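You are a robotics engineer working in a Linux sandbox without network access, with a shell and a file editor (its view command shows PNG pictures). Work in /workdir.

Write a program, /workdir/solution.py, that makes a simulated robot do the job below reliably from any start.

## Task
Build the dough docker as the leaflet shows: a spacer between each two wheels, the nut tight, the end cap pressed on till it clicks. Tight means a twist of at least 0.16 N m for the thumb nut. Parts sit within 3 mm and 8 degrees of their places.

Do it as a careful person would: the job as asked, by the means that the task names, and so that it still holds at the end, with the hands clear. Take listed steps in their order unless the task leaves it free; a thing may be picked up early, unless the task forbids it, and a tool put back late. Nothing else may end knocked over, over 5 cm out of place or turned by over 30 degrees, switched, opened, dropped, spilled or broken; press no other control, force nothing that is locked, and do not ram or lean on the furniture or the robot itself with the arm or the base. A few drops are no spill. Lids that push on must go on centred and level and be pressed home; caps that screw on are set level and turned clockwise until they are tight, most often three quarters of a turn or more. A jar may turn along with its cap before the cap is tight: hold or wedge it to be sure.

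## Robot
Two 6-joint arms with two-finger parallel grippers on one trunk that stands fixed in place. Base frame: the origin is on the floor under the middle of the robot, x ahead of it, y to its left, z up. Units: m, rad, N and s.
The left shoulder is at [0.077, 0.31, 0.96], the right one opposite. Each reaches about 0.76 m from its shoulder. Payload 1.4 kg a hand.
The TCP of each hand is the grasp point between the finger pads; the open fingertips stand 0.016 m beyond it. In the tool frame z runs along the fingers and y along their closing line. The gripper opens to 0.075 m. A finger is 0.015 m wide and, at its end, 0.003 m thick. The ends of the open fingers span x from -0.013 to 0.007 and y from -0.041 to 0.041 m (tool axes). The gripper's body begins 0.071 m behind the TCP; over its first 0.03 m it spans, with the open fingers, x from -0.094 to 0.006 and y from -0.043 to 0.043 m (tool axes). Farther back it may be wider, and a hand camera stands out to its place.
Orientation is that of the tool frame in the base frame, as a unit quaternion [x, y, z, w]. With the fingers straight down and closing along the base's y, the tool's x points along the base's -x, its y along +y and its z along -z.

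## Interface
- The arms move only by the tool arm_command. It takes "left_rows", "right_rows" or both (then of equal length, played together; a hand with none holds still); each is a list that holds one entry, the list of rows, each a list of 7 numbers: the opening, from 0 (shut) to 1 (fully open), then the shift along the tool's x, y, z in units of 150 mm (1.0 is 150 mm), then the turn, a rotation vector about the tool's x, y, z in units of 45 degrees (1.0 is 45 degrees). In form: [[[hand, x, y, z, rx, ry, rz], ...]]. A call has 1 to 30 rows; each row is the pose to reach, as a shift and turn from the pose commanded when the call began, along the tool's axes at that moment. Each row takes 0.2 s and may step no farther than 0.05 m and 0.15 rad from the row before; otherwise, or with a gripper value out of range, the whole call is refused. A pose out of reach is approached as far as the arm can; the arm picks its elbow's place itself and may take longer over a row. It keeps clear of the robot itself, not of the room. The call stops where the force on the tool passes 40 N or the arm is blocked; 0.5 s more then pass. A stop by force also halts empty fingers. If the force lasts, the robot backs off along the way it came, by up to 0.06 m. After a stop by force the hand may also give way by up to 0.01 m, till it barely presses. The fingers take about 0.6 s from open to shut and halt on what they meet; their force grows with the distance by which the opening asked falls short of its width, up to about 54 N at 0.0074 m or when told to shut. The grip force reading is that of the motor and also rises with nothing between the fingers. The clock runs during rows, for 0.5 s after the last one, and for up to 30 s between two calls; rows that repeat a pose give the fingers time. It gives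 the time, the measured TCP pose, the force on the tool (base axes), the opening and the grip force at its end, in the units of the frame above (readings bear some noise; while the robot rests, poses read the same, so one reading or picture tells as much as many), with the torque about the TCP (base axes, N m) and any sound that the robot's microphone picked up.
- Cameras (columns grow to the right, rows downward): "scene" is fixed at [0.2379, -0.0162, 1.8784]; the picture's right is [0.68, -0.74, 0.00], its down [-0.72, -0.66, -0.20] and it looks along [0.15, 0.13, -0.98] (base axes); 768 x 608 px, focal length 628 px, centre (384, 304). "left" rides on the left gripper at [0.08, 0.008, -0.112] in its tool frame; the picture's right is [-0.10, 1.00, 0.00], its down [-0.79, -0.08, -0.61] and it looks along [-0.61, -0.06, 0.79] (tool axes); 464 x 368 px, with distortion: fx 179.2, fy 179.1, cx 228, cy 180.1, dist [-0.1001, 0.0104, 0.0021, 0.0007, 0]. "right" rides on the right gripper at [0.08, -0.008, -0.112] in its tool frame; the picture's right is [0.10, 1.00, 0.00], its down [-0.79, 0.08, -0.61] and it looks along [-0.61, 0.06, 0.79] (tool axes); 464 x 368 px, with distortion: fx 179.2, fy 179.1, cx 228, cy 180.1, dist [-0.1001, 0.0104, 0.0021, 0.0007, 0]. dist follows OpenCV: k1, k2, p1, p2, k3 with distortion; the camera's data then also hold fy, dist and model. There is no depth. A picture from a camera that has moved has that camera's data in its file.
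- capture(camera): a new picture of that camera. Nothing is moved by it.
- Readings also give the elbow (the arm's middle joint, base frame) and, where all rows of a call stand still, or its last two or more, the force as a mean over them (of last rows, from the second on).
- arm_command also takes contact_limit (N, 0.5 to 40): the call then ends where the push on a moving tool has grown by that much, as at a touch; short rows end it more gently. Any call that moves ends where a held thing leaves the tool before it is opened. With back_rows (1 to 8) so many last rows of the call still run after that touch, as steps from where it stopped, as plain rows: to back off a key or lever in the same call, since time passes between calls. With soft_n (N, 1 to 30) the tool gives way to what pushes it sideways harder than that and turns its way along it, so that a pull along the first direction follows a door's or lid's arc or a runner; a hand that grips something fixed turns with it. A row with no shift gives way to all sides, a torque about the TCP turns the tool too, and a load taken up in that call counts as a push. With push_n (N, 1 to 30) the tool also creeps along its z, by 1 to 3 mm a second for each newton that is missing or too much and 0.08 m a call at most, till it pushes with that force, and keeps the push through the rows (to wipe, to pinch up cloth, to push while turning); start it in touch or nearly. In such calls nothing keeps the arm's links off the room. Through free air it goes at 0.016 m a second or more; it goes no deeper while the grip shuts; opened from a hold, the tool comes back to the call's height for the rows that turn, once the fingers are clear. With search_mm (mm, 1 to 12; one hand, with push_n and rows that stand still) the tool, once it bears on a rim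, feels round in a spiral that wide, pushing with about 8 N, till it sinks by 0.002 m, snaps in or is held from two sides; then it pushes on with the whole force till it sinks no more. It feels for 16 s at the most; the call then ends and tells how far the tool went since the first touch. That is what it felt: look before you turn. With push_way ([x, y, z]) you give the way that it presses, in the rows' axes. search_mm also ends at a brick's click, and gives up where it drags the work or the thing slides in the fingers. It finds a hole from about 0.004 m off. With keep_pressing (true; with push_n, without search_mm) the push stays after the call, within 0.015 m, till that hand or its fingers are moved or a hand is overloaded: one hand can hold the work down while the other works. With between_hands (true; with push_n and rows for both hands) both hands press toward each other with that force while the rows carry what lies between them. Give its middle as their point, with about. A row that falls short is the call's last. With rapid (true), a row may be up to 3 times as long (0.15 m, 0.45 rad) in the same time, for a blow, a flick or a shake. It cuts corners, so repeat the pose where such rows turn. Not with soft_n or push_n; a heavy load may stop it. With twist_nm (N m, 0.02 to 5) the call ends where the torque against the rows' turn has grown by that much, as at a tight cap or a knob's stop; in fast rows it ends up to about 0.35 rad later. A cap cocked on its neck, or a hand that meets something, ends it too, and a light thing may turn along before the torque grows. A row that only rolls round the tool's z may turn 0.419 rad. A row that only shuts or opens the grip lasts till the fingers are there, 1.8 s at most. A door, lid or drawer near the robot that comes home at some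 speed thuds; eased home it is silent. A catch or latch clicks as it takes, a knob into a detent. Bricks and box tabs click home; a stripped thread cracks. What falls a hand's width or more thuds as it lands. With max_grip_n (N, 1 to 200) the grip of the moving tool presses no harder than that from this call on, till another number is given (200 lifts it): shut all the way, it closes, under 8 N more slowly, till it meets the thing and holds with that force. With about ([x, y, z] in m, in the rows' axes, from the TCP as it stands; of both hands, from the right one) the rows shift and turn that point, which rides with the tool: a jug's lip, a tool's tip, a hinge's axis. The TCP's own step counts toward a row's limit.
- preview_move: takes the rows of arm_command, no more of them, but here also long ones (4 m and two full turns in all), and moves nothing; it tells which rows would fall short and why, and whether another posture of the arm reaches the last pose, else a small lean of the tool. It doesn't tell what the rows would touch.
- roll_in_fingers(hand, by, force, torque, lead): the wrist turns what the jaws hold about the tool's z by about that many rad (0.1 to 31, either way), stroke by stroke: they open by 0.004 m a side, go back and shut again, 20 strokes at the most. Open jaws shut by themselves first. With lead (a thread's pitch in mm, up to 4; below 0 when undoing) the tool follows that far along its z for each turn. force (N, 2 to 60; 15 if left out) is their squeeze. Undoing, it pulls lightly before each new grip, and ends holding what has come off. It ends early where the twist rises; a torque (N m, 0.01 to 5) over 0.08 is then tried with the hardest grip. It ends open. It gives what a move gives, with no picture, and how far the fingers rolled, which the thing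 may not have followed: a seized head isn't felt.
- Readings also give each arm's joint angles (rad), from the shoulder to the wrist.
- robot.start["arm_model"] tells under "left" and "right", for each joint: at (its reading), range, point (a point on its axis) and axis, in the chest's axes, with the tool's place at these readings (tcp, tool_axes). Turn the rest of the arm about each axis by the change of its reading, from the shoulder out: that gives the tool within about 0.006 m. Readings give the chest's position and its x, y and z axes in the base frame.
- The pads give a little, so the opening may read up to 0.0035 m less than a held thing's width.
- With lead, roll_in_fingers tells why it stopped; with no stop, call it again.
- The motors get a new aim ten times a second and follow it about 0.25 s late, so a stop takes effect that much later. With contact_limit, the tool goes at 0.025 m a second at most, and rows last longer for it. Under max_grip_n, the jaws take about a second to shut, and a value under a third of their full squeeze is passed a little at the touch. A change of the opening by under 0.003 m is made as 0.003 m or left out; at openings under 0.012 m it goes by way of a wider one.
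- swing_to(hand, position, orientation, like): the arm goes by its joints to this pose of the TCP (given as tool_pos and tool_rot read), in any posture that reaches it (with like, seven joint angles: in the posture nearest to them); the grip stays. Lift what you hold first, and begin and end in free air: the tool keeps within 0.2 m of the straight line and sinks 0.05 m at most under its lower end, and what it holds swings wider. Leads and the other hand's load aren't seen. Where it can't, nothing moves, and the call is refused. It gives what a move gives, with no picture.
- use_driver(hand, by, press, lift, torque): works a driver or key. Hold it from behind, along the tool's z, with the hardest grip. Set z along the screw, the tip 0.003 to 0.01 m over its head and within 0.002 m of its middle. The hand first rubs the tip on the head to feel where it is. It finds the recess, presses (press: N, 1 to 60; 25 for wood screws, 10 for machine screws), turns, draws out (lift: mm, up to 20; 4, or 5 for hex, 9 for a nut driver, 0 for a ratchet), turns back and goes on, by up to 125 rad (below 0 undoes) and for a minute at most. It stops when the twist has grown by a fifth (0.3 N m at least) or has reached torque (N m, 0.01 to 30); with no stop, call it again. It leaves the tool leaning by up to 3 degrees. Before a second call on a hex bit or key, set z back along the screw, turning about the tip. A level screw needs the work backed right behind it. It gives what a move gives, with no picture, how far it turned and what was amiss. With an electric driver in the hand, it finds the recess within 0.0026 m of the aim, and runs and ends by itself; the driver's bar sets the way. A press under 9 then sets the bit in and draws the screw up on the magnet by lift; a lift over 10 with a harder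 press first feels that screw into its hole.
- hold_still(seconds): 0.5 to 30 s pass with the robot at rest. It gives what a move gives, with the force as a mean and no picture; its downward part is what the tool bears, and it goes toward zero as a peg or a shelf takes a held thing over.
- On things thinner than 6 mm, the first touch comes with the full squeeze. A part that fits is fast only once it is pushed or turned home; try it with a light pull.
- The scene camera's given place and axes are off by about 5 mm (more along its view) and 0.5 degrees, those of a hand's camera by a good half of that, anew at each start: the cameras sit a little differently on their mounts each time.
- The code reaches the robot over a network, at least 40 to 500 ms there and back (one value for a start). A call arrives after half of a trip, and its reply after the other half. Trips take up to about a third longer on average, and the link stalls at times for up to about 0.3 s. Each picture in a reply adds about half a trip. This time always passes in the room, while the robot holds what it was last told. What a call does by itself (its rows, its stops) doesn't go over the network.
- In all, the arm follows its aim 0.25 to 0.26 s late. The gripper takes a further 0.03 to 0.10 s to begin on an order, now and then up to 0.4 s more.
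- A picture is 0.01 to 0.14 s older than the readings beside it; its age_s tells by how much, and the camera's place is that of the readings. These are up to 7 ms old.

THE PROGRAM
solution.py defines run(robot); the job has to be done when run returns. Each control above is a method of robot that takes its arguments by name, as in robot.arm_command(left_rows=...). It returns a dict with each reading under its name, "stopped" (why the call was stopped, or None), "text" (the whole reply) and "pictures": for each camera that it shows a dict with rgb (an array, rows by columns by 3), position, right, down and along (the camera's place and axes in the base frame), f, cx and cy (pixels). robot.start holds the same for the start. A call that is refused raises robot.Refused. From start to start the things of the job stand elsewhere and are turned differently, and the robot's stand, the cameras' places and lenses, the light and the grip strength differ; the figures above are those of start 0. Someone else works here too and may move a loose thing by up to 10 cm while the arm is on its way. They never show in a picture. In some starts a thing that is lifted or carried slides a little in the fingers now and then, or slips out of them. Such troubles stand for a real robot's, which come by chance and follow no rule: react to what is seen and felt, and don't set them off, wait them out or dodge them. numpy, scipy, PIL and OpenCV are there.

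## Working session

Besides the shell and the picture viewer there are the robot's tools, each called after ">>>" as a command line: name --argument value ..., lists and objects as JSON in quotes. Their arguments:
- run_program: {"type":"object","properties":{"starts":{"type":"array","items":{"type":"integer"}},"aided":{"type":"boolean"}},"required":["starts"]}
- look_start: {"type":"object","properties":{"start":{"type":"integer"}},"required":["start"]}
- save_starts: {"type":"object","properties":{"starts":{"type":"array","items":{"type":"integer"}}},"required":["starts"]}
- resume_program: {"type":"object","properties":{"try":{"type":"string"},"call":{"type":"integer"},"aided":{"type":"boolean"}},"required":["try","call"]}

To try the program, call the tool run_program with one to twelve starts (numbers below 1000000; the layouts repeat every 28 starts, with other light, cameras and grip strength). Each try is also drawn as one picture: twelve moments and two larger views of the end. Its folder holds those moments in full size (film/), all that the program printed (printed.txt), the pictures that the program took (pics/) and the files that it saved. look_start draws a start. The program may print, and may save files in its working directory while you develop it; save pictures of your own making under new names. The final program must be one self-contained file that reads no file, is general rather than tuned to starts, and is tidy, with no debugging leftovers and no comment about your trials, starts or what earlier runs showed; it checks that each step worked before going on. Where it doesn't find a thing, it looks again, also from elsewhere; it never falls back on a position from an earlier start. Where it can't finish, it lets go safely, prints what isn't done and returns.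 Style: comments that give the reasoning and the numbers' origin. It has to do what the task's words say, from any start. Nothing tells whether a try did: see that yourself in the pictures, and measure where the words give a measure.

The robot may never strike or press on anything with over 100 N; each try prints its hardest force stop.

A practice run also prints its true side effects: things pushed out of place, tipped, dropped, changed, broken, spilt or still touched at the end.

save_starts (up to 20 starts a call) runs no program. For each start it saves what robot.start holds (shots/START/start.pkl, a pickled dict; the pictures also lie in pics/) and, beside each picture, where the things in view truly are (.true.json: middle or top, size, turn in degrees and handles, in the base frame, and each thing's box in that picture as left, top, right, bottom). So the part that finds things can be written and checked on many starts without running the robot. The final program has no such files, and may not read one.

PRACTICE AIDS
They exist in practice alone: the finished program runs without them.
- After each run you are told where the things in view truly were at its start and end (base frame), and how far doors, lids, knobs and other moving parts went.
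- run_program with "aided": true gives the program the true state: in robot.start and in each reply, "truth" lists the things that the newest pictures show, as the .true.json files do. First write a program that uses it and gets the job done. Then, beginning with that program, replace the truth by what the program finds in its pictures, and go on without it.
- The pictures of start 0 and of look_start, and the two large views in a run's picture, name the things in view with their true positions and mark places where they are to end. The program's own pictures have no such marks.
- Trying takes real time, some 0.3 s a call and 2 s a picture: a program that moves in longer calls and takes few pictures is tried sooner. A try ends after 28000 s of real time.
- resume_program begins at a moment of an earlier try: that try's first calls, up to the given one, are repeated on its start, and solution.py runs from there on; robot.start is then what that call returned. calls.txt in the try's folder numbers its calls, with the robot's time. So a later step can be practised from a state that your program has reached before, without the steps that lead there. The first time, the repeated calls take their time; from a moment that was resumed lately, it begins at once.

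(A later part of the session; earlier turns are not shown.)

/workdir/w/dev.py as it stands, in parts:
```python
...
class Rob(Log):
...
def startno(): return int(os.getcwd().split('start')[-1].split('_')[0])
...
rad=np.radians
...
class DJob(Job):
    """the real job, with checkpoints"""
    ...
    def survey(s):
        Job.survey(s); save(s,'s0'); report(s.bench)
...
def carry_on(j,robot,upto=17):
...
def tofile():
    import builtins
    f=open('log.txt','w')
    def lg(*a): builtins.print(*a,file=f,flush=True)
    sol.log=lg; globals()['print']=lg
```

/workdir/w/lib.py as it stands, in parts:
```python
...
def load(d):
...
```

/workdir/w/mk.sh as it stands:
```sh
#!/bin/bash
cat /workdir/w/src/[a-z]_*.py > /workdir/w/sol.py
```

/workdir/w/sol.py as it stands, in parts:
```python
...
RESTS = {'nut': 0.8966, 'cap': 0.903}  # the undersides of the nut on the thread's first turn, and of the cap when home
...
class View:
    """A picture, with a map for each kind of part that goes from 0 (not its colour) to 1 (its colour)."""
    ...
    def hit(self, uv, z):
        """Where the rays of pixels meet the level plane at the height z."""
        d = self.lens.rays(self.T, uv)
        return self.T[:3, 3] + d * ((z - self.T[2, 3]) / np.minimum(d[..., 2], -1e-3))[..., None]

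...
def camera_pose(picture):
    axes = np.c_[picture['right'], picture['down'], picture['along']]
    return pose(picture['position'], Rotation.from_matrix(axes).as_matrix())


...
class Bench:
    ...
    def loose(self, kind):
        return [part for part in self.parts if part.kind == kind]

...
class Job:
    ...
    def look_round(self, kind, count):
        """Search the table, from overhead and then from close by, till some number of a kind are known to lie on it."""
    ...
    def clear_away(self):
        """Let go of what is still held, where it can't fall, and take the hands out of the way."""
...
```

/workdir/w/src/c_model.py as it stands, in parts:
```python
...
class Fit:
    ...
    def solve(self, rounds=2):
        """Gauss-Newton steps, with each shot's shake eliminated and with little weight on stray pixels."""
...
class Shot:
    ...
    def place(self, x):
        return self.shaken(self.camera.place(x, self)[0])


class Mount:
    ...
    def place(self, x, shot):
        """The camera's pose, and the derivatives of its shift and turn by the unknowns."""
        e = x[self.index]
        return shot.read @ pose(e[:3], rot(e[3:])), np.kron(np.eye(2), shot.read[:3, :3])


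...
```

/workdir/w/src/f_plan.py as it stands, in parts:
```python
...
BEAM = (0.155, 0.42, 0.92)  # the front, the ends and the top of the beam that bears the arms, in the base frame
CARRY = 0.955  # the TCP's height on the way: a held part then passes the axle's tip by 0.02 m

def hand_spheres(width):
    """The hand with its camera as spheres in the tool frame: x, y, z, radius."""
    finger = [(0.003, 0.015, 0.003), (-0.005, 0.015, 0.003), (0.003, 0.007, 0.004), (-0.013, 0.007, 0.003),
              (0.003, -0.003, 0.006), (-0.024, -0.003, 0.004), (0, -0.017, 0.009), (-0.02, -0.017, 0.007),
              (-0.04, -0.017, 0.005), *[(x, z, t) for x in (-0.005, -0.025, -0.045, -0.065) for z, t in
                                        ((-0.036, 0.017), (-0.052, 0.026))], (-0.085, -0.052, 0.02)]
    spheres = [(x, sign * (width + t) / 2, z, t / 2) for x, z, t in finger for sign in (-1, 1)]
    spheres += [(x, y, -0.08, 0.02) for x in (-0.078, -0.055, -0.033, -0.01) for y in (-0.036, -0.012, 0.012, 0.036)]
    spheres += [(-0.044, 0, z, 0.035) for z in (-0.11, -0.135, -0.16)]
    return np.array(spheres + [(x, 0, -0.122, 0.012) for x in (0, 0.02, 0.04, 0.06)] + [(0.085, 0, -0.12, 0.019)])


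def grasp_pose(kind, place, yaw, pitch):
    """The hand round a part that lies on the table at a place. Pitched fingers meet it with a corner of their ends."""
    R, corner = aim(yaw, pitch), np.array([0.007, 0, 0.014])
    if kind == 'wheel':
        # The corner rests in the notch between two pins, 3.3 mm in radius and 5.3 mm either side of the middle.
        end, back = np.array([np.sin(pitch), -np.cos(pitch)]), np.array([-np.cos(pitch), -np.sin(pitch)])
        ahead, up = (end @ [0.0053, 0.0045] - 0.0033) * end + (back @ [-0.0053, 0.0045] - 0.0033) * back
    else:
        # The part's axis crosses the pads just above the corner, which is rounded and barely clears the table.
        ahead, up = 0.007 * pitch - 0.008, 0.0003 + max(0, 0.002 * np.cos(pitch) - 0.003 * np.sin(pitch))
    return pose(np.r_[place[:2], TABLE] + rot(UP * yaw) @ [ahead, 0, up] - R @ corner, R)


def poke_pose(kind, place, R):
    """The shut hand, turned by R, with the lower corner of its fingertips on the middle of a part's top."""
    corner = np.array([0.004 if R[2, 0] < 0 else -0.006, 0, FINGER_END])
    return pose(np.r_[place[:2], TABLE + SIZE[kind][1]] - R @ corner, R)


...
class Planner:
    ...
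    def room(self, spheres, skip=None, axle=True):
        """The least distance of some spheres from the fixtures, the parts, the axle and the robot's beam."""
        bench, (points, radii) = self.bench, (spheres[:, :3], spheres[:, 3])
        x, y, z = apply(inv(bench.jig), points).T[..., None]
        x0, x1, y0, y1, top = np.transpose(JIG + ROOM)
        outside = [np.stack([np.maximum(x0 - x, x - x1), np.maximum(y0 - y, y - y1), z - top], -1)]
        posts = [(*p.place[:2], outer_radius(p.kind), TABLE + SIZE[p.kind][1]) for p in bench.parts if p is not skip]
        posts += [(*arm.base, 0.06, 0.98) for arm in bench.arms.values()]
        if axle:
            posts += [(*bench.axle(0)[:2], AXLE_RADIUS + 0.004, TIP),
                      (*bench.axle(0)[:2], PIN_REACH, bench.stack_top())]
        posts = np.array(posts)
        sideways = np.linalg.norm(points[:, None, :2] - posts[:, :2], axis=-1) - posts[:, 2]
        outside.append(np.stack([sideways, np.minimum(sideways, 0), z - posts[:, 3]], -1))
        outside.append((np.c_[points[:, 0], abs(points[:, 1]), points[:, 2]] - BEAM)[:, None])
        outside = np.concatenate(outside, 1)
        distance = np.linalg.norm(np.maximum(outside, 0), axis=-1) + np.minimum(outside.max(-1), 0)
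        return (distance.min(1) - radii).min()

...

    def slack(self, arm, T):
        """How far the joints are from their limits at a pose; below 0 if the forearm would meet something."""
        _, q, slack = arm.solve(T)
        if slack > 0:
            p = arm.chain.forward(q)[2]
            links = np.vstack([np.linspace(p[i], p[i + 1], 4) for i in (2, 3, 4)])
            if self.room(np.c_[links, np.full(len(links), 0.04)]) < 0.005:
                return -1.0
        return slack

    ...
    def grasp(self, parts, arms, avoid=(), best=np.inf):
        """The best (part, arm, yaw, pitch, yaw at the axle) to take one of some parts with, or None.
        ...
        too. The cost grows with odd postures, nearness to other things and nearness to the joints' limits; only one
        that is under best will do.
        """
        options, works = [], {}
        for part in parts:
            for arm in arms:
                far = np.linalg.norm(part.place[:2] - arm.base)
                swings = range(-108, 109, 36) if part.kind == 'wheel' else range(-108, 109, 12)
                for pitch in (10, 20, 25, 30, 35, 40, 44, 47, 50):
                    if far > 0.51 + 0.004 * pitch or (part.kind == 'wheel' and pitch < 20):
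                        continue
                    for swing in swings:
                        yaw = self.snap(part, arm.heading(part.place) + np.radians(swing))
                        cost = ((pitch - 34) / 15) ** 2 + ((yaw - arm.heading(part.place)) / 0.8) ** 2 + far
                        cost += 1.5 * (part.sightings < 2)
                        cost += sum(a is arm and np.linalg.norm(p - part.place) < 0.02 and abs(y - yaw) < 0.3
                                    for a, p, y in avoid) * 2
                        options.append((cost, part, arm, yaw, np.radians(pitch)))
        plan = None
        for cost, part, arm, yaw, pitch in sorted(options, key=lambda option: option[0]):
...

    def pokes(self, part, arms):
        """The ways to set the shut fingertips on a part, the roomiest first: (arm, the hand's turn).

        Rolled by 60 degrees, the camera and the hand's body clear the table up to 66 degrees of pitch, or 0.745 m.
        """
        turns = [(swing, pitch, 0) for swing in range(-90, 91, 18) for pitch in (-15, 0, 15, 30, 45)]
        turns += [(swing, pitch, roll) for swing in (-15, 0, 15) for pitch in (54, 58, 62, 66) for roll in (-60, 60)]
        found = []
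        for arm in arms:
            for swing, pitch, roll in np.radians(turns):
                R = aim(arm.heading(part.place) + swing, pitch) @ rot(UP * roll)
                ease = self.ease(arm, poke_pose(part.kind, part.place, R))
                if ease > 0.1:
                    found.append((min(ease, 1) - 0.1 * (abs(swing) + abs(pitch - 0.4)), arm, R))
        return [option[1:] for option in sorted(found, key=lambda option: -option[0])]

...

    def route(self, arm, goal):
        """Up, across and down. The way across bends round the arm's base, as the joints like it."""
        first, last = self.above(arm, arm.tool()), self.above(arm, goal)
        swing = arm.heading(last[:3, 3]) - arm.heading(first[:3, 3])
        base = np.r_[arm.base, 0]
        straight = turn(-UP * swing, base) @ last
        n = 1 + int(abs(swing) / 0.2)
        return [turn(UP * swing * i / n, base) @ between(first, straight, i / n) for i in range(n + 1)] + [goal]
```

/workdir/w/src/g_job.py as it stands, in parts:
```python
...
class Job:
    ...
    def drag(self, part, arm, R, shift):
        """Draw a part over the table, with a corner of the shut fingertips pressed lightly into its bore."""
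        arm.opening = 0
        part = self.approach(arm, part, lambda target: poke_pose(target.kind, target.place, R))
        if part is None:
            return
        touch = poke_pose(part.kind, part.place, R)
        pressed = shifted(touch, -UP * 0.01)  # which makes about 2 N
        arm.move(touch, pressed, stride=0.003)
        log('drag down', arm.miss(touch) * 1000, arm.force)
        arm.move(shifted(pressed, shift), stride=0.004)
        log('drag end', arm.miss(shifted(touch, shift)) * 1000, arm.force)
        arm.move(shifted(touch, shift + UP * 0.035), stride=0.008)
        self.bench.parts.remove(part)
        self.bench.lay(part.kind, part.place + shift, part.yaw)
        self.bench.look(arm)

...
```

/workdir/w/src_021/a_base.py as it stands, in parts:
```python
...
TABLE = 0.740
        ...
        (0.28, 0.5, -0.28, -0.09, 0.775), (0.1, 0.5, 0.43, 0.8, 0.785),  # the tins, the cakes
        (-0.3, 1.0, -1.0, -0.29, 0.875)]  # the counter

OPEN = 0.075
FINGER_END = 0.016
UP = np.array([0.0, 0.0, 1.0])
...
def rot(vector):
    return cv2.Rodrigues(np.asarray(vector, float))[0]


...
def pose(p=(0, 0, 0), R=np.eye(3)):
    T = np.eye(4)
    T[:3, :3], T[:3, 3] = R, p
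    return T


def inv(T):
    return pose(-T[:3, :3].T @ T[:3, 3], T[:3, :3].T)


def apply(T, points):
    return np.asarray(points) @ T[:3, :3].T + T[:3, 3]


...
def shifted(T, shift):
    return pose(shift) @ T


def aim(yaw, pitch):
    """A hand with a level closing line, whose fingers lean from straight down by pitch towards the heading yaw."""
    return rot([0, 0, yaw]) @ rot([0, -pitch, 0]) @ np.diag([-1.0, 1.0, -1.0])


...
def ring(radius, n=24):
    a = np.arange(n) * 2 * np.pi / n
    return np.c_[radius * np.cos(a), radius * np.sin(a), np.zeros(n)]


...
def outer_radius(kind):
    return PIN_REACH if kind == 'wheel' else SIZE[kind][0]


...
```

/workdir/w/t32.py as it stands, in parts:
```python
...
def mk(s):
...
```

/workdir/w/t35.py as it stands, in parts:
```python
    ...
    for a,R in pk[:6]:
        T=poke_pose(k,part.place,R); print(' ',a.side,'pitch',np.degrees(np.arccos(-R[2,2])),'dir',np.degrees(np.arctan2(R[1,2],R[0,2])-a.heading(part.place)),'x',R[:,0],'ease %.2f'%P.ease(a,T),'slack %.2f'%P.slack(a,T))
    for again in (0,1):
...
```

```bash
cd /workdir/w; cut -c1-170 ../runs/023_start3/printed.txt | sed "s/the arm would meet the robot's body; //; s/ and 0.0 rad.*//" | head -30
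```

```text
[0.15 0.44 0.74]
left hand would fall short: row 3 (row 3: short by 0.048 m and 0.017 rad; no clear posture reaches the last pose from here; it does w
-90 -25 0 beam 3 [-0.01 -0.04 -0.08] slack 0.46 ease 0.00 ["row 3: short by 0.048 m and 0.017 rad; no clear posture reaches the last 
-72 -25 0 beam 9 [ 0.09  0.   -0.12] slack 0.60 ease 0.76 ["row 3: short by 0.004 m
-72 -15 0 beam 4 [-0.01 -0.04 -0.08] slack 0.48 ease 0.00 ["row 3: short by 0.029 m
-54 -25 0 beam 2 [ 0.09  0.   -0.12] slack 0.71 ease 0.27 []
-54 -15 0 beam 3 [ 0.09  0.   -0.12] slack 0.56 ease 0.13 []
54 -15 0 beam -3 [ 0.09  0.   -0.12] slack 0.57 ease 0.00 []
54 0 0 beam 1 [ 0.02  0.   -0.12] slack 0.37 ease 0.00 ["row 3: short by 0.01 m
-30 -30 -60 beam 32 [0.   0.   0.01] slack 0.83 ease 0.91 []
-30 -30 60 beam 18 [-0.01 -0.04 -0.08] slack 0.79 ease 0.91 ["row 3: short by 0.019 m
-30 -30 100 beam 8 [-0.03 -0.04 -0.08] slack 0.20 ease 0.26 ["row 3: short by 0.028 m
-30 -20 -60 beam 21 [ 0.09  0.   -0.12] slack 0.71 ease 1.22 []
-30 -20 60 beam 3 [-0.01 -0.04 -0.08] slack 0.62 ease 0.00 ["row 3: short by 0.03 m
-30 -10 -60 beam -1 [ 0.09  0.   -0.12] slack 0.56 ease 0.00 []
0 -30 -60 beam 36 [0.   0.   0.01] slack 0.79 ease 0.91 []
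0 -30 60 beam 30 [-0.01 -0.04 -0.08] slack 0.79 ease 0.91 ["row 3: short by 0.009 m
0 -30 100 beam 22 [-0.03 -0.04 -0.08] slack 0.50 ease 1.21 ["row 3: short by 0.012 m
0 -20 -60 beam 32 [-0.01  0.04 -0.08] slack 0.71 ease 1.22 []
0 -20 60 beam 14 [-0.01 -0.04 -0.08] slack 0.71 ease 0.50 ["row 3: short by 0.019 m
0 -20 100 beam 7 [-0.01 -0.04 -0.08] slack 0.53 ease 0.00 ["row 3: short by 0.027 m
0 -10 -60 beam 18 [-0.01  0.04 -0.08] slack 0.54 ease 0.46 []
0 -10 60 beam -1 [-0.01 -0.04 -0.08] slack 0.53 ease 0.00 ["row 3: short by 0.029 m
30 -30 60 beam 37 [ 0.   -0.    0.01] slack 0.82 ease 0.91 []
30 -30 100 beam 29 [-0.01 -0.04 -0.08] slack 0.79 ease 1.21 ["row 3: short by 0.004 m
30 -20 60 beam 18 [ 0.09  0.   -0.12] slack 0.72 ease 1.20 []
30 -20 100 beam 12 [-0.01 -0.04 -0.08] slack 0.65 ease 0.06 ["row 3: short by 0.02 m
30 -10 100 beam -4 [-0.01 -0.04 -0.08] slack 0.50 ease 0.00 ["row 3: short by 0.036 m
```

```bash
cd /workdir/w; python - <<'EOF'
def sub(p,a,b):
    s=open(p).read(); assert s.count(a)==1,(p,a,s.count(a)); open(p,'w').write(s.replace(a,b))
def between(p,a,b,new):
    s=open(p).read(); i=s.index(a); k=s.index(b,i); open(p,'w').write(s[:i]+new+s[k:])
f='src/f_plan.py'
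between(f,"def hand_spheres(width):","def grasp_pose(",'''def hand_spheres(T, width):
    """The hand with its camera as spheres (x, y, z, radius): those of its fingers, of its body and of the rest."""
    finger = [(0.003, 0.015, 0.003), (-0.005, 0.015, 0.003), (0.003, 0.007, 0.004), (-0.013, 0.007, 0.003),
              (0.003, -0.003, 0.006), (-0.024, -0.003, 0.004), (0, -0.017, 0.009), (-0.02, -0.017, 0.007),
              (-0.04, -0.017, 0.005), *[(x, z, t) for x in (-0.005, -0.025, -0.045, -0.065) for z, t in
                                        ((-0.036, 0.017), (-0.052, 0.026))], (-0.085, -0.052, 0.02)]
    fingers = [(x, sign * (width + t) / 2, z, t / 2) for x, z, t in finger for sign in (-1, 1)]
    body = [(x, y, -0.08, 0.02) for x in (-0.078, -0.055, -0.033, -0.01) for y in (-0.036, -0.012, 0.012, 0.036)]
    wrist = [(-0.044, 0, z, 0.035) for z in (-0.11, -0.135, -0.16)]
    camera = [(x, 0, -0.122, 0.012) for x in (0, 0.02, 0.04, 0.06)] + [(0.085, 0, -0.12, 0.019)]
    return [np.c_[apply(T, s[:, :3]), s[:, 3]] for s in map(np.array, (fingers, body, wrist + camera))]


def box_distance(outside):
    """The signed distance from a box, given how far a point lies outside it along each axis."""
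    return np.linalg.norm(np.maximum(outside, 0), axis=-1) + np.minimum(outside.max(-1), 0)


def beam_room(spheres):
    x, y, z, radii = spheres.T
    return (box_distance(np.c_[x, abs(y), z] - BEAM) - radii).min()


''')
sub(f,"the fixtures, the parts, the axle and the robot's beam.","the fixtures, the parts, the axle and the arms' bases.")
between(f,"        outside.append((np.c_[points[:, 0]","    def slack(",'''        return (box_distance(np.concatenate(outside, 1)).min(1) - radii).min()

    def hand_room(self, T, width, **options):
        """The hand's room at a pose. The robot itself halts the gripper's body some 0.03 m short of its beam."""
        fingers, body, rest = hand_spheres(T, width)
        return min(self.room(np.r_[fingers, body, rest], **options), beam_room(rest), beam_room(body) - 0.03)

''')
sub(f,"""            if self.room(np.c_[links, np.full(len(links), 0.04)]) < 0.005:""","""            links = np.c_[links, np.full(len(links), 0.04)]
            if min(self.room(links), beam_room(links)) < 0.005:""")
between(f,"    def pokes(self, part, arms):","    def route(self",'''    def ease(self, arm, part, place, R):
        """How free the shut hand is on a part at a place: 1 is ample, 0 is in touch with something or at a limit."""
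        T = poke_pose(part.kind, place, R)
        bulk = np.vstack(hand_spheres(T, 0)[1:])
        room = min(self.hand_room(T, 0, skip=part), (bulk[:, 2] - bulk[:, 3]).min() - TABLE + 0.002)
        return min(room / 0.01, self.slack(arm, T) / 0.3, 1) if room > 0 else 0

    def pokes(self, part, arms):
        """The ways to set the shut fingertips on a part, the best first: (arm, the hand's turn).

        Rolled by 60 degrees, the hand clears the table up to a pitch of 66 degrees, which reaches 0.74 m, and it can
        lean back under the edge of the beam.
        """
        turns = [(swing, pitch, 0) for swing in range(-90, 91, 30) for pitch in (0, 15, 30, 45)]
        turns += [(swing, pitch, roll) for swing in (-30, -15, 0, 15, 30) for pitch in (-30, -20, 58, 62, 66)
                  for roll in (-60, 60)]
        found = []
        for arm in arms:
            for swing, pitch, roll in np.radians(turns):
                R = aim(arm.heading(part.place) + swing, pitch) @ rot(UP * roll)
                ease = self.ease(arm, part, part.place, R)
                if ease > 0.1:
                    found.append((ease - 0.1 * (abs(swing) + abs(pitch - 0.4)), arm, R))
        return [option[1:] for option in sorted(found, key=lambda option: -option[0])]

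    def drag(self, part, arms, again):
        """How to draw a part that can't be grasped to where it can: (arm, the hand's turn, the shift), or None.

        When it is planned again, after some drags have failed, it takes another of the ways to poke the part.
        """
        fit, start, radius = self.bench.fit, part.place, outer_radius(part.kind)
        pokes = self.pokes(part, arms)
        if not pokes:
            return None
        pokes = (2 * pokes)[again % len(pokes):][:6]
        least = min(0.003, self.room(np.c_[[start], radius], skip=part) - 0.0005)
        for cost in (2, 5, 12):  # to an easy grasp, if there can be one
            for shift in np.vstack([ring(length, 12) for length in (0.04, 0.07, 0.1)]):
                x, y, _ = apply(inv(self.bench.jig), start + shift)
                way = np.c_[np.linspace(start, start + shift, 10), np.full(10, radius)]
                if x < NEAR_EDGE + 0.06 or self.room(way, skip=part) < least:
                    continue
                fit.x[part.mark] = start + shift
                plan = self.grasp([part], arms, best=cost + 1.5 * (part.sightings < 2))
                fit.x[part.mark] = start
                for arm, R in pokes if plan else ():
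                    if all(self.ease(arm, part, start + share * shift, R) > 0.1 for share in (0.5, 1)):
                        return arm, R, shift
        return None

    def above(self, arm, T):
        """A pose at carrying height from which the hand can come down to T in a straight line."""
        if T[2, 3] > CARRY - 0.025:
            return shifted(T, UP * max(0, CARRY - T[2, 3]))
        heading = arm.heading(T[:3, 3])
        best = None
        for R in [T[:3, :3]] + ([] if arm.held else [aim(heading, 0.4)]):
            for shift in (0, -0.03, 0.04, -0.06, 0.08, 0.12):
                top = pose(np.r_[T[:2, 3], CARRY] + shift * rot(UP * heading)[:, 0], R)
                way = [between(T, top, share) for share in (0.25, 0.5, 0.75, 1)]
                merit = min(min(self.slack(arm, P) / 0.1, self.hand_room(P, arm.opening, axle=not arm.on_axle) / 0.008)
                            for P in way)
                if merit > 1:
                    return top
                if best is None or merit > best[0]:
                    best = merit, top
        return best[1]

''')
sub('src/a_base.py',"""  # the counter
""","""  # the counter
NEAR_EDGE = -0.24  # x of the table's front edge
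""")
g='src/g_job.py'
sub(g,"""        pressed = shifted(touch, -UP * 0.01)  # which makes about 2 N
""","""        # 8 mm make about 3 N, under which the soft arm would slide outwards by half as much.
        pressed = shifted(touch, rot(UP * arm.heading(part.place)) @ [-0.004, 0, -0.008])
""")
EOF
grep -n "arm.opening" src/g_job.py; ./mk.sh; sed -i 's/P.ease(a,T)/P.ease(a,part,part.place,R)/' t35.py; python t35.py; python t32.py; python - <<'EOF'
from dev import *
lay=pickle.load(open('layouts.pkl','rb'))
d=pickle.load(open(f'../shots/3/start.pkl','rb')); p=d['pictures']['scene']; v=View(p,camera_pose(p)); og,yaw,_=lay[3]
print(apply(inv(pose([*og,0],rot(UP*yaw))),v.hit([[447,525],[255,368],[0,150],[645,270]],TABLE)))
EOF
```

```text
167:        arm.opening = ready_width(kind)
202:        arm.opening = 0
352:            arm.opening = 0.014
433:            arm.opening = ready_width('nut')
5 0.06503677368164062
  left pitch 29.999999999999993 dir -210.00000000000003 x [-0.07 -0.97  0.25] ease 0.41 slack 0.69
  left pitch 29.999999999999993 dir -150.0 x [-0.92 -0.31  0.25] ease 0.37 slack 0.69
  left pitch 29.999999999999993 dir -195.0 x [ 0.18 -0.95  0.25] ease 0.30 slack 0.66
  left pitch 29.999999999999993 dir -165.00000000000003 x [-0.97 -0.06  0.25] ease 0.23 slack 0.66
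  left pitch 30.000000000000004 dir -180.00000000000003 x [ 0.42 -0.87  0.25] ease 0.11 slack 0.66
('left', array([0. , 0.1, 0. ])) 0.27602720260620117
('left', array([0. , 0.1, 0. ])) 0.2717587947845459
above [0.05 0.07 0.16] 0.6932729229883517 0.07106285584850798 [np.float64(0.06), np.float64(0.18), np.float64(0.3), np.float64(0.43), np.float64(0.56), np.float64(0.69), np.float64(0.58)]
5 0.3818633556365967
  right pitch 62.0 dir 3.1805546814635168e-15 x [-0.58  0.69 -0.44] ease 0.72 slack 0.22
  right pitch 66.0 dir 3.1805546814635168e-15 x [-0.55  0.7  -0.46] ease 0.61 slack 0.33
  right pitch 62.0 dir 29.999999999999993 x [ 0.57 -0.69 -0.44] ease 0.45 slack 0.19
  right pitch 58.00000000000001 dir 15.000000000000005 x [ 0.35 -0.83 -0.42] ease 0.21 slack 0.18
  right pitch 58.00000000000001 dir -15.000000000000002 x [-0.41  0.81 -0.42] ease 0.11 slack 0.18
('right', array([-0.07,  0.  ,  0.  ])) 1.159254550933838
('right', array([-0.07,  0.  ,  0.  ])) 1.1457457542419434
above [0.   0.   0.16] 0.2408625534620507 0.01550500896906889 [np.float64(0.02), np.float64(0.72), np.float64(0.24), np.float64(0.39)]
0 lr  bl:p50,s24,r2 nr:p47,s0,r21 | stroke 13 1.4s
1 lr  | stroke 22 1.1s
2 lr  sr:p47,s60,r6 wl:p50,s-22,r8 cr:p47,s12,r7 | stroke 19 1.8s
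3 l  wl:p44,s-69,r11 sl:p10,s-48,r5 NONE-wheel[[0.17, 0.44]] nl:p50,s48,r6 | stroke 22 0.9s
4 lr  wl:p44,s-62,r10 cr:p47,s24,r6 | stroke 17 1.5s
5 lr  | stroke 19 1.7s
6 lr  sr:p47,s24,r6 NONE-bush[[0.72, 0.01]] missing cap | stroke 19 1.6s
7 lr  | stroke 17 1.3s
8 lr  br:p47,s60,r2 | stroke 17 1.5s
9 lr  wl:p47,s-17,r7 nr:p50,s36,r8 | stroke 21 2.1s
10 lr  sr:p44,s48,r7 bl:p50,s36,r7 missing cap | stroke 17 1.9s
11 lr  nr:p50,s36,r9 | stroke 19 1.9s
12 lr  sr:p50,s48,r5 sr:p44,s60,r4 | stroke 19 1.7s
13 lr  sl:p47,s0,r18 | stroke 17 1.5s
14 lr  bl:p50,s24,r6 | stroke 19 1.5s
15 lr  sr:p47,s-48,r7 wl:p47,s-43,r7 br:p50,s0,r27 | stroke 13 1.6s
16 lr  NONE-cap[[0.69, -0.03]] | stroke 19 1.8s
17 lr  sl:p47,s0,r17 br:p50,s36,r6 nr:p50,s24,r4 | stroke 17 2.0s
18 lr  nr:p47,s0,r17 | stroke 17 1.6s
19 lr  sr:p47,s60,r6 wl:p50,s-5,r7 | stroke 13 1.2s
20 lr  nr:p44,s48,r9 | stroke 19 1.2s
21 lr  bl:p47,s-24,r8 | stroke 17 1.2s
22 lr  sr:p50,s-48,r6 br:p47,s-36,r6 | stroke 13 1.4s
23 lr  sr:p47,s-36,r6 wl:p47,s-36,r6 | stroke 13 1.0s
24 lr  wl:p50,s-34,r6 br:p50,s60,r6 missing cap | stroke 17 1.2s
25 lr  missing cap | stroke 17 1.4s
26 lr  cr:p47,s36,r7 | stroke 17 1.0s
27 lr  nr:p47,s36,r6 | stroke 19 1.2s
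[[-0.23 -0.26  0.74]
 [-0.23  0.19  0.74]
 [-0.21  0.93  0.74]
 [ 0.41 -0.27  0.74]]
```

```bash
cd /workdir/w; sed -i 's/NEAR_EDGE = -0.24/NEAR_EDGE = -0.23/' src/a_base.py; ./mk.sh; cat > t33.py <<'EOF'
from t32 import *
j=mk(16); b=j.bench; P=j.planner
part=b.loose('cap')[0]; b.parts=[part]; print(part.place*1000,apply(inv(b.jig),part.place)*1000)
for a in j.arms:
  print(a.side,np.linalg.norm(part.place[:2]-a.base))
  for pitch in (47,50,52):
    print(pitch,end=': ')
    for sw in range(-48,49,12):
        T=grasp_pose('cap',part.place,a.heading(part.place)+rad(sw),rad(pitch))
        r=P.hand_room(T,0.027,skip=part); _,q,s=a.solve(T)
        print('%d(%.0f %.2f)'%(sw,r*1000,q[2] if s>-1 else -1),end=' ')
    print()
print(P.drag(part,j.arms,0))
EOF
python t33.py
cat > ../solution.py <<'EOF'
import sys; sys.path.insert(0,'/workdir/w')
from dev import *
import dev
def run(robot):
    sol.log=lambda *a: None if a[0].startswith('   ') else print(*a)
    j=DJob(Rob(robot)); j.survey(); b=j.bench; P=j.planner
    if not b.loose('cap'): print('cap',j.look_round('cap',1))
    todo=[p for p in b.parts if P.grasp([p],j.arms) is None]
    print('todo',[(p.kind,p.place) for p in todo])
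    if startno() in(1,16): todo=[b.loose(k)[0] for k in ('cap',)]
    for part in todo:
        for again in range(3):
            plan=P.drag(part,j.arms,again)
            if plan is None: print('no drag'); break
            was=part.place
            print('drag',part.kind,was*1000,plan[0].side,np.degrees(np.arccos(-plan[1][2,2])),plan[2]*1000,'call',b.robot.n)
            j.drag(part,*plan)
            part=min(b.loose(part.kind),key=lambda p:np.linalg.norm(p.place-was-plan[2]/2))
            print('moved',(part.place-was)*1000,part.sightings)
            if np.linalg.norm(part.place-was)>0.02: break
    j.clear_away()
EOF
sed -i 's/Job.survey(s); save(s,.s0.); report(s.bench)/Job.survey(s); save(s,"s0"); print("parts",[len(s.bench.loose(k)) for k in SIZE])/' dev.py
```

```text
[690.75 -31.12 747.4 ] [221.43 -78.85 747.4 ]
left 0.7123747349155453
47: -48(-43 -1.00) -36(-42 -1.00) -24(-28 -1.00) -12(-33 -1.00) 0(-25 -1.00) 12(-14 -1.00) 24(-12 -1.00) 36(-10 -1.00) 48(-9 -1.00) 
50: -48(-46 -1.00) -36(-41 -1.00) -24(-29 -1.00) -12(-30 -1.00) 0(-26 -1.00) 12(-15 -1.00) 24(-12 -1.00) 36(-9 -1.00) 48(-7 -1.00) 
52: -48(-48 -1.00) -36(-40 -1.00) -24(-30 -1.00) -12(-32 -1.00) 0(-26 -1.00) 12(-16 -1.00) 24(-11 -1.00) 36(-9 -1.00) 48(-6 -1.00) 
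right 0.6856659834982535
47: -48(-20 -1.00) -36(-13 -1.00) -24(-11 -1.00) -12(-10 0.35) 0(-8 0.49) 12(-5 0.35) 24(-2 -1.00) 36(0 -1.00) 48(4 -1.00) 
50: -48(-19 -1.00) -36(-14 -1.00) -24(-11 0.32) -12(-9 0.65) 0(-6 0.71) 12(-2 0.65) 24(1 0.32) 36(4 -1.00) 48(8 -1.00) 
52: -48(-19 -1.00) -36(-14 -1.00) -24(-11 0.56) -12(-8 0.76) 0(-4 0.81) 12(0 0.76) 24(3 0.56) 36(6 -1.00) 48(10 -1.00) 
(<sol.Arm object at 0x7f6f9fa2ee90>, array([[-0.58,  0.23,  0.78],
       [ 0.69,  0.64,  0.33],
       [-0.42,  0.73, -0.53]]), array([-0.04,  0.  ,  0.  ]))
```

>>> run_program --starts '[3,6,16]'

```text
start 3: the program ran to its end; ended at 51 s after 28 calls; force stops 0; side effects: none; picture: runs/024_start3/film.png
truly, at the start (base frame, m): brass bush middle [0.599, 0.263, 0.744], turned -83.0 degrees; pin wheel middle [0.479, 0.525, 0.744], turned -11.0 degrees; blue spacer middle [0.552, 0.314, 0.744], turned -39.0 degrees; pin wheel middle [0.345, 0.567, 0.744], turned 19.0 degrees; blue spacer middle [0.524, 0.355, 0.744], turned -72.0 degrees; pin wheel middle [0.425, 0.448, 0.744], turned 25.0 degrees; blue spacer middle [0.576, 0.227, 0.744], turned 48.0 degrees; pin wheel middle [0.232, 0.502, 0.744], turned 51.0 degrees; blue spacer middle [0.493, 0.235, 0.744], turned 39.0 degrees; pin wheel middle [0.378, 0.319, 0.744], turned 65.0 degrees; blue spacer middle [0.445, 0.164, 0.744], turned 75.0 degrees; pin wheel middle [0.168, 0.439, 0.744], turned 73.0 degrees; blue spacer middle [0.345, 0.237, 0.744], turned 116.0 degrees; pin wheel middle [0.298, 0.416, 0.744], turned 133.0 degrees; brass bush middle [0.522, 0.142, 0.744], turned 16.0 degrees; thumb nut middle [0.588, 0.41, 0.746], turned 31.0 degrees
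truly, at the end (base frame, m): brass bush middle [0.599, 0.263, 0.744], turned -83.0 degrees; pin wheel middle [0.479, 0.525, 0.744], turned -11.0 degrees; blue spacer middle [0.552, 0.314, 0.744], turned -39.0 degrees; pin wheel middle [0.345, 0.567, 0.744], turned 19.0 degrees; blue spacer middle [0.524, 0.355, 0.744], turned -72.0 degrees; pin wheel middle [0.425, 0.448, 0.744], turned 25.0 degrees; blue spacer middle [0.576, 0.227, 0.744], turned 48.0 degrees; pin wheel middle [0.232, 0.502, 0.744], turned 51.0 degrees; blue spacer middle [0.493, 0.235, 0.744], turned 39.0 degrees; pin wheel middle [0.378, 0.319, 0.744], turned 65.0 degrees; blue spacer middle [0.445, 0.164, 0.744], turned 75.0 degrees; pin wheel middle [0.168, 0.499, 0.744], turned 72.0 degrees; blue spacer middle [0.345, 0.237, 0.744], turned 116.0 degrees; pin wheel middle [0.298, 0.416, 0.744], turned 133.0 degrees; brass bush middle [0.522, 0.142, 0.744], turned 16.0 degrees; thumb nut middle [0.588, 0.41, 0.746], turned 31.0 degrees
CK s0 call 17
parts [2, 7, 6, 1, 1]
todo [('wheel', array([0.15, 0.44, 0.74]))]
drag wheel [153.81 443.45 744.4 ] left 29.999999999999993 [ 0. 70.  0.] call 17
! direct match 0.96
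over [5.28 2.16 0.91]
! direct match 0.96
over [-3.74  0.43  3.38]
! direct match 0.95
over [-2.5  -0.79 -0.61]
drag down [-1.31 -0.97 -1.36] [0.4 1.3 5. ]
drag end [-12.33  -3.41  -1.49] [ 0.5 -2.7  3.1]
moved [-0.37 58.29  0.  ] 0

start 6: the program ran to its end; ended at 81 s after 37 calls; force stops 0; side effects: none; picture: runs/024_start6/film.png
truly, at the start (base frame, m): brass bush middle [0.725, 0.009, 0.744], turned 22.0 degrees; pin wheel middle [0.608, 0.28, 0.744], turned -84.0 degrees; blue spacer middle [0.509, 0.035, 0.744], turned -36.0 degrees; pin wheel middle [0.507, 0.304, 0.744], turned -76.0 degrees; blue spacer middle [0.418, 0.116, 0.744], turned 74.0 degrees; pin wheel middle [0.554, 0.176, 0.744], turned -23.0 degrees; blue spacer middle [0.424, -0.073, 0.744], turned 8.0 degrees; pin wheel middle [0.424, 0.307, 0.744], turned -8.0 degrees; blue spacer middle [0.519, -0.066, 0.744], turned 41.0 degrees; pin wheel middle [0.435, 0.208, 0.744], turned 10.0 degrees; blue spacer middle [0.348, 0.072, 0.744], turned 44.0 degrees; pin wheel middle [0.336, 0.349, 0.744], turned 22.0 degrees; blue spacer middle [0.296, -0.008, 0.744], turned 55.0 degrees; pin wheel middle [0.32, 0.218, 0.744], turned 41.0 degrees; brass bush middle [0.399, 0.045, 0.744], turned 179.0 degrees; thumb nut middle [0.627, -0.029, 0.746], turned 10.0 degrees
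truly, at the end (base frame, m): brass bush middle [0.66, 0.005, 0.744], turned 22.0 degrees; pin wheel middle [0.608, 0.28, 0.744], turned -84.0 degrees; blue spacer middle [0.509, 0.035, 0.744], turned -36.0 degrees; pin wheel middle [0.507, 0.304, 0.744], turned -76.0 degrees; blue spacer middle [0.418, 0.116, 0.744], turned 74.0 degrees; pin wheel middle [0.554, 0.176, 0.744], turned -23.0 degrees; blue spacer middle [0.424, -0.073, 0.744], turned 8.0 degrees; pin wheel middle [0.424, 0.307, 0.744], turned -8.0 degrees; blue spacer middle [0.519, -0.066, 0.744], turned 41.0 degrees; pin wheel middle [0.435, 0.208, 0.744], turned 10.0 degrees; blue spacer middle [0.348, 0.072, 0.744], turned 44.0 degrees; pin wheel middle [0.336, 0.349, 0.744], turned 22.0 degrees; blue spacer middle [0.296, -0.008, 0.744], turned 55.0 degrees; pin wheel middle [0.32, 0.218, 0.744], turned 41.0 degrees; brass bush middle [0.399, 0.045, 0.744], turned 179.0 degrees; thumb nut middle [0.627, -0.029, 0.746], turned 10.0 degrees
CK s0 call 30
parts [2, 7, 6, 1, 1]
todo [('bush', array([0.72, 0.01, 0.74]))]
drag bush [723.7    5.54 743.99] right 62.0 [-70.   0.   0.] call 30
over [-0.2   1.04  8.18]
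drag down [ 2.71  0.35 -0.4 ] [4.5 2.1 0. ]
drag end [ 6.18 -5.05 -0.08] [ 4.3  1.8 -0.1]
moved [-65.72  -3.11   0.01] 1

start 16: the program ran to its end; ended at 105 s after 55 calls; force stops 0; side effects: none; picture: runs/024_start16/film.png
truly, at the start (base frame, m): brass bush middle [0.534, -0.074, 0.744], turned -70.0 degrees; pin wheel middle [0.606, 0.252, 0.744], turned -8.0 degrees; blue spacer middle [0.491, -0.142, 0.744], turned 39.0 degrees; pin wheel middle [0.518, 0.254, 0.744], turned -64.0 degrees; blue spacer middle [0.482, -0.034, 0.744], turned -55.0 degrees; pin wheel middle [0.52, 0.155, 0.744], turned -7.0 degrees; blue spacer middle [0.403, -0.145, 0.744], turned 3.0 degrees; pin wheel middle [0.424, 0.304, 0.744], turned -7.0 degrees; blue spacer middle [0.381, 0.051, 0.744], turned 0.0 degrees; pin wheel middle [0.413, 0.136, 0.744], turned -7.0 degrees; blue spacer middle [0.414, -0.062, 0.744], turned 35.0 degrees; pin wheel middle [0.324, 0.24, 0.744], turned 30.0 degrees; blue spacer middle [0.332, -0.111, 0.744], turned 73.0 degrees; pin wheel middle [0.306, 0.132, 0.744], turned 67.0 degrees; brass bush middle [0.324, 0.043, 0.744], turned -49.0 degrees; thumb nut middle [0.635, -0.064, 0.746], turned 24.0 degrees
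truly, at the end (base frame, m): brass bush middle [0.534, -0.074, 0.744], turned -70.0 degrees; pin wheel middle [0.606, 0.252, 0.744], turned -8.0 degrees; blue spacer middle [0.491, -0.142, 0.744], turned 39.0 degrees; pin wheel middle [0.518, 0.254, 0.744], turned -64.0 degrees; blue spacer middle [0.47, -0.033, 0.744], turned -59.0 degrees; pin wheel middle [0.52, 0.155, 0.744], turned -7.0 degrees; blue spacer middle [0.403, -0.145, 0.744], turned 3.0 degrees; pin wheel middle [0.424, 0.304, 0.744], turned -7.0 degrees; blue spacer middle [0.381, 0.051, 0.744], turned 0.0 degrees; pin wheel middle [0.413, 0.136, 0.744], turned -7.0 degrees; blue spacer middle [0.414, -0.062, 0.744], turned 35.0 degrees; pin wheel middle [0.324, 0.24, 0.744], turned 30.0 degrees; blue spacer middle [0.332, -0.111, 0.744], turned 73.0 degrees; pin wheel middle [0.306, 0.132, 0.744], turned 67.0 degrees; brass bush middle [0.324, 0.043, 0.744], turned -49.0 degrees; thumb nut middle [0.624, -0.064, 0.746], turned 24.0 degrees
CK s0 call 30
parts [2, 7, 6, 1, 1]
todo [('cap', array([ 0.69, -0.03,  0.75]))]
drag cap [692.06 -28.35 747.37] right 58.00000000000001 [-40.   0.   0.] call 30
over [-1.22  2.38  6.29]
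over [ 1.71  1.04 -1.27]
drag down [ 1.93 -1.69  2.17] [0.8 1.4 1.1]
drag end [ -2.96  -5.85 -11.15] [ 6.4  1.9 -1.3]
moved [ 6.29 -0.13  0.03] 1
drag cap [698.35 -28.48 747.4 ] right 62.0 [-40.   0.   0.] call 38
over [ 1.12  2.1  -0.56]
over [-0.12  1.11  0.27]
drag down [-0.59 -0.81  0.39] [-3.9 -0.4  2.7]
drag end [-3.88 -6.03 -9.38] [ 3.9  0.  -1.2]
moved [-8.72 -2.37 -0.  ] 1
drag cap [689.63 -30.85 747.4 ] right 66.0 [-40.   0.   0.] call 46
! direct match 0.96
over [-2.42  4.46  0.56]
! direct match 0.96
over [ 1.86  0.07 -0.42]
drag down [ 0.76 -2.43  1.77] [0.8 0.9 1.6]
drag end [ 3.97 -9.13  4.81] [ 3.1  0.6 -0.6]
moved [-40.1   -6.19  -0.  ] 1
```

```bash
cd /workdir/w; python - <<'EOF'
def sub(p,a,b):
    s=open(p).read(); assert s.count(a)==1,(p,a,s.count(a)); open(p,'w').write(s.replace(a,b))
f='src/f_plan.py'
sub(f,"""0.003 * np.sin(pitch))
""","""0.003 * np.sin(pitch))
        up += 0.09 * max(0, pitch - np.radians(50))  # beyond this pitch the camera has to be kept off the table
""")
sub(f,"""                for pitch in (10, 20, 25, 30, 35, 40, 44, 47, 50):
                    if far > 0.51 + 0.004 * pitch or (part.kind == 'wheel' and pitch < 20):
                        continue
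""","""                for pitch in PITCHES.get(part.kind, (10, 20, 25, 30, 35, 40, 44, 47, 50)):
                    if far > 0.51 + 0.004 * pitch:
                        continue
""")
sub(f,"""

def hand_spheres""","""PITCHES = {'wheel': (20, 25, 30, 35, 40, 44, 47, 50),  # upright fingers are too wide to get between its pins
           'nut': (10, 20, 25, 30, 35, 40, 44, 47, 50, 52), 'cap': (10, 20, 25, 30, 35, 40, 44, 47, 50, 52)}


def hand_spheres""")
s=open(f).read()
i=s.index("PITCHES = {"); k=s.index("def hand_spheres")
s=s[:i]+"PITCHES = (10, 20, 25, 30, 35, 40, 44, 47, 50, 52)  # degrees\n\n\n"+s[k:]
s=s.replace("""                for pitch in PITCHES.get(part.kind, (10, 20, 25, 30, 35, 40, 44, 47, 50)):
""","""                # Upright fingers don't get between a wheel's pins, and the last pitch grips too high for thin parts.
                for pitch in PITCHES[part.kind == 'wheel':None if part.kind in RESTS else -1]:
""")
open(f,'w').write(s)
EOF
./mk.sh; sed -n 1,10p src/f_plan.py; python t32.py 16 3 9; cat > ../solution.py <<'EOF'
import sys; sys.path.insert(0,'/workdir/w')
from dev import *
def run(robot):
    tofile()
    carry_on(DJob(Rob(robot)),robot)
EOF
```

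```text
# ---------------------------------------------------------------------------------------------------- planning

BEAM = (0.155, 0.42, 0.92)  # the front, the ends and the top of the beam that bears the arms, in the base frame
CARRY = 0.955  # the TCP's height on the way: a held part then passes the axle's tip by 0.02 m
PITCHES = (10, 20, 25, 30, 35, 40, 44, 47, 50, 52)  # degrees


def hand_spheres(T, width):
    """The hand with its camera as spheres (x, y, z, radius): those of its fingers, of its body and of the rest."""
    finger = [(0.003, 0.015, 0.003), (-0.005, 0.015, 0.003), (0.003, 0.007, 0.004), (-0.013, 0.007, 0.003),
16 lr  cr:p52,s24,r3 | stroke 19 2.1s
3 l  wl:p44,s-69,r11 sl:p10,s-48,r5 NONE-wheel[[0.17, 0.44]] nl:p50,s48,r6 | stroke 22 1.1s
9 lr  wl:p47,s-17,r7 nr:p52,s36,r8 | stroke 21 1.8s
```

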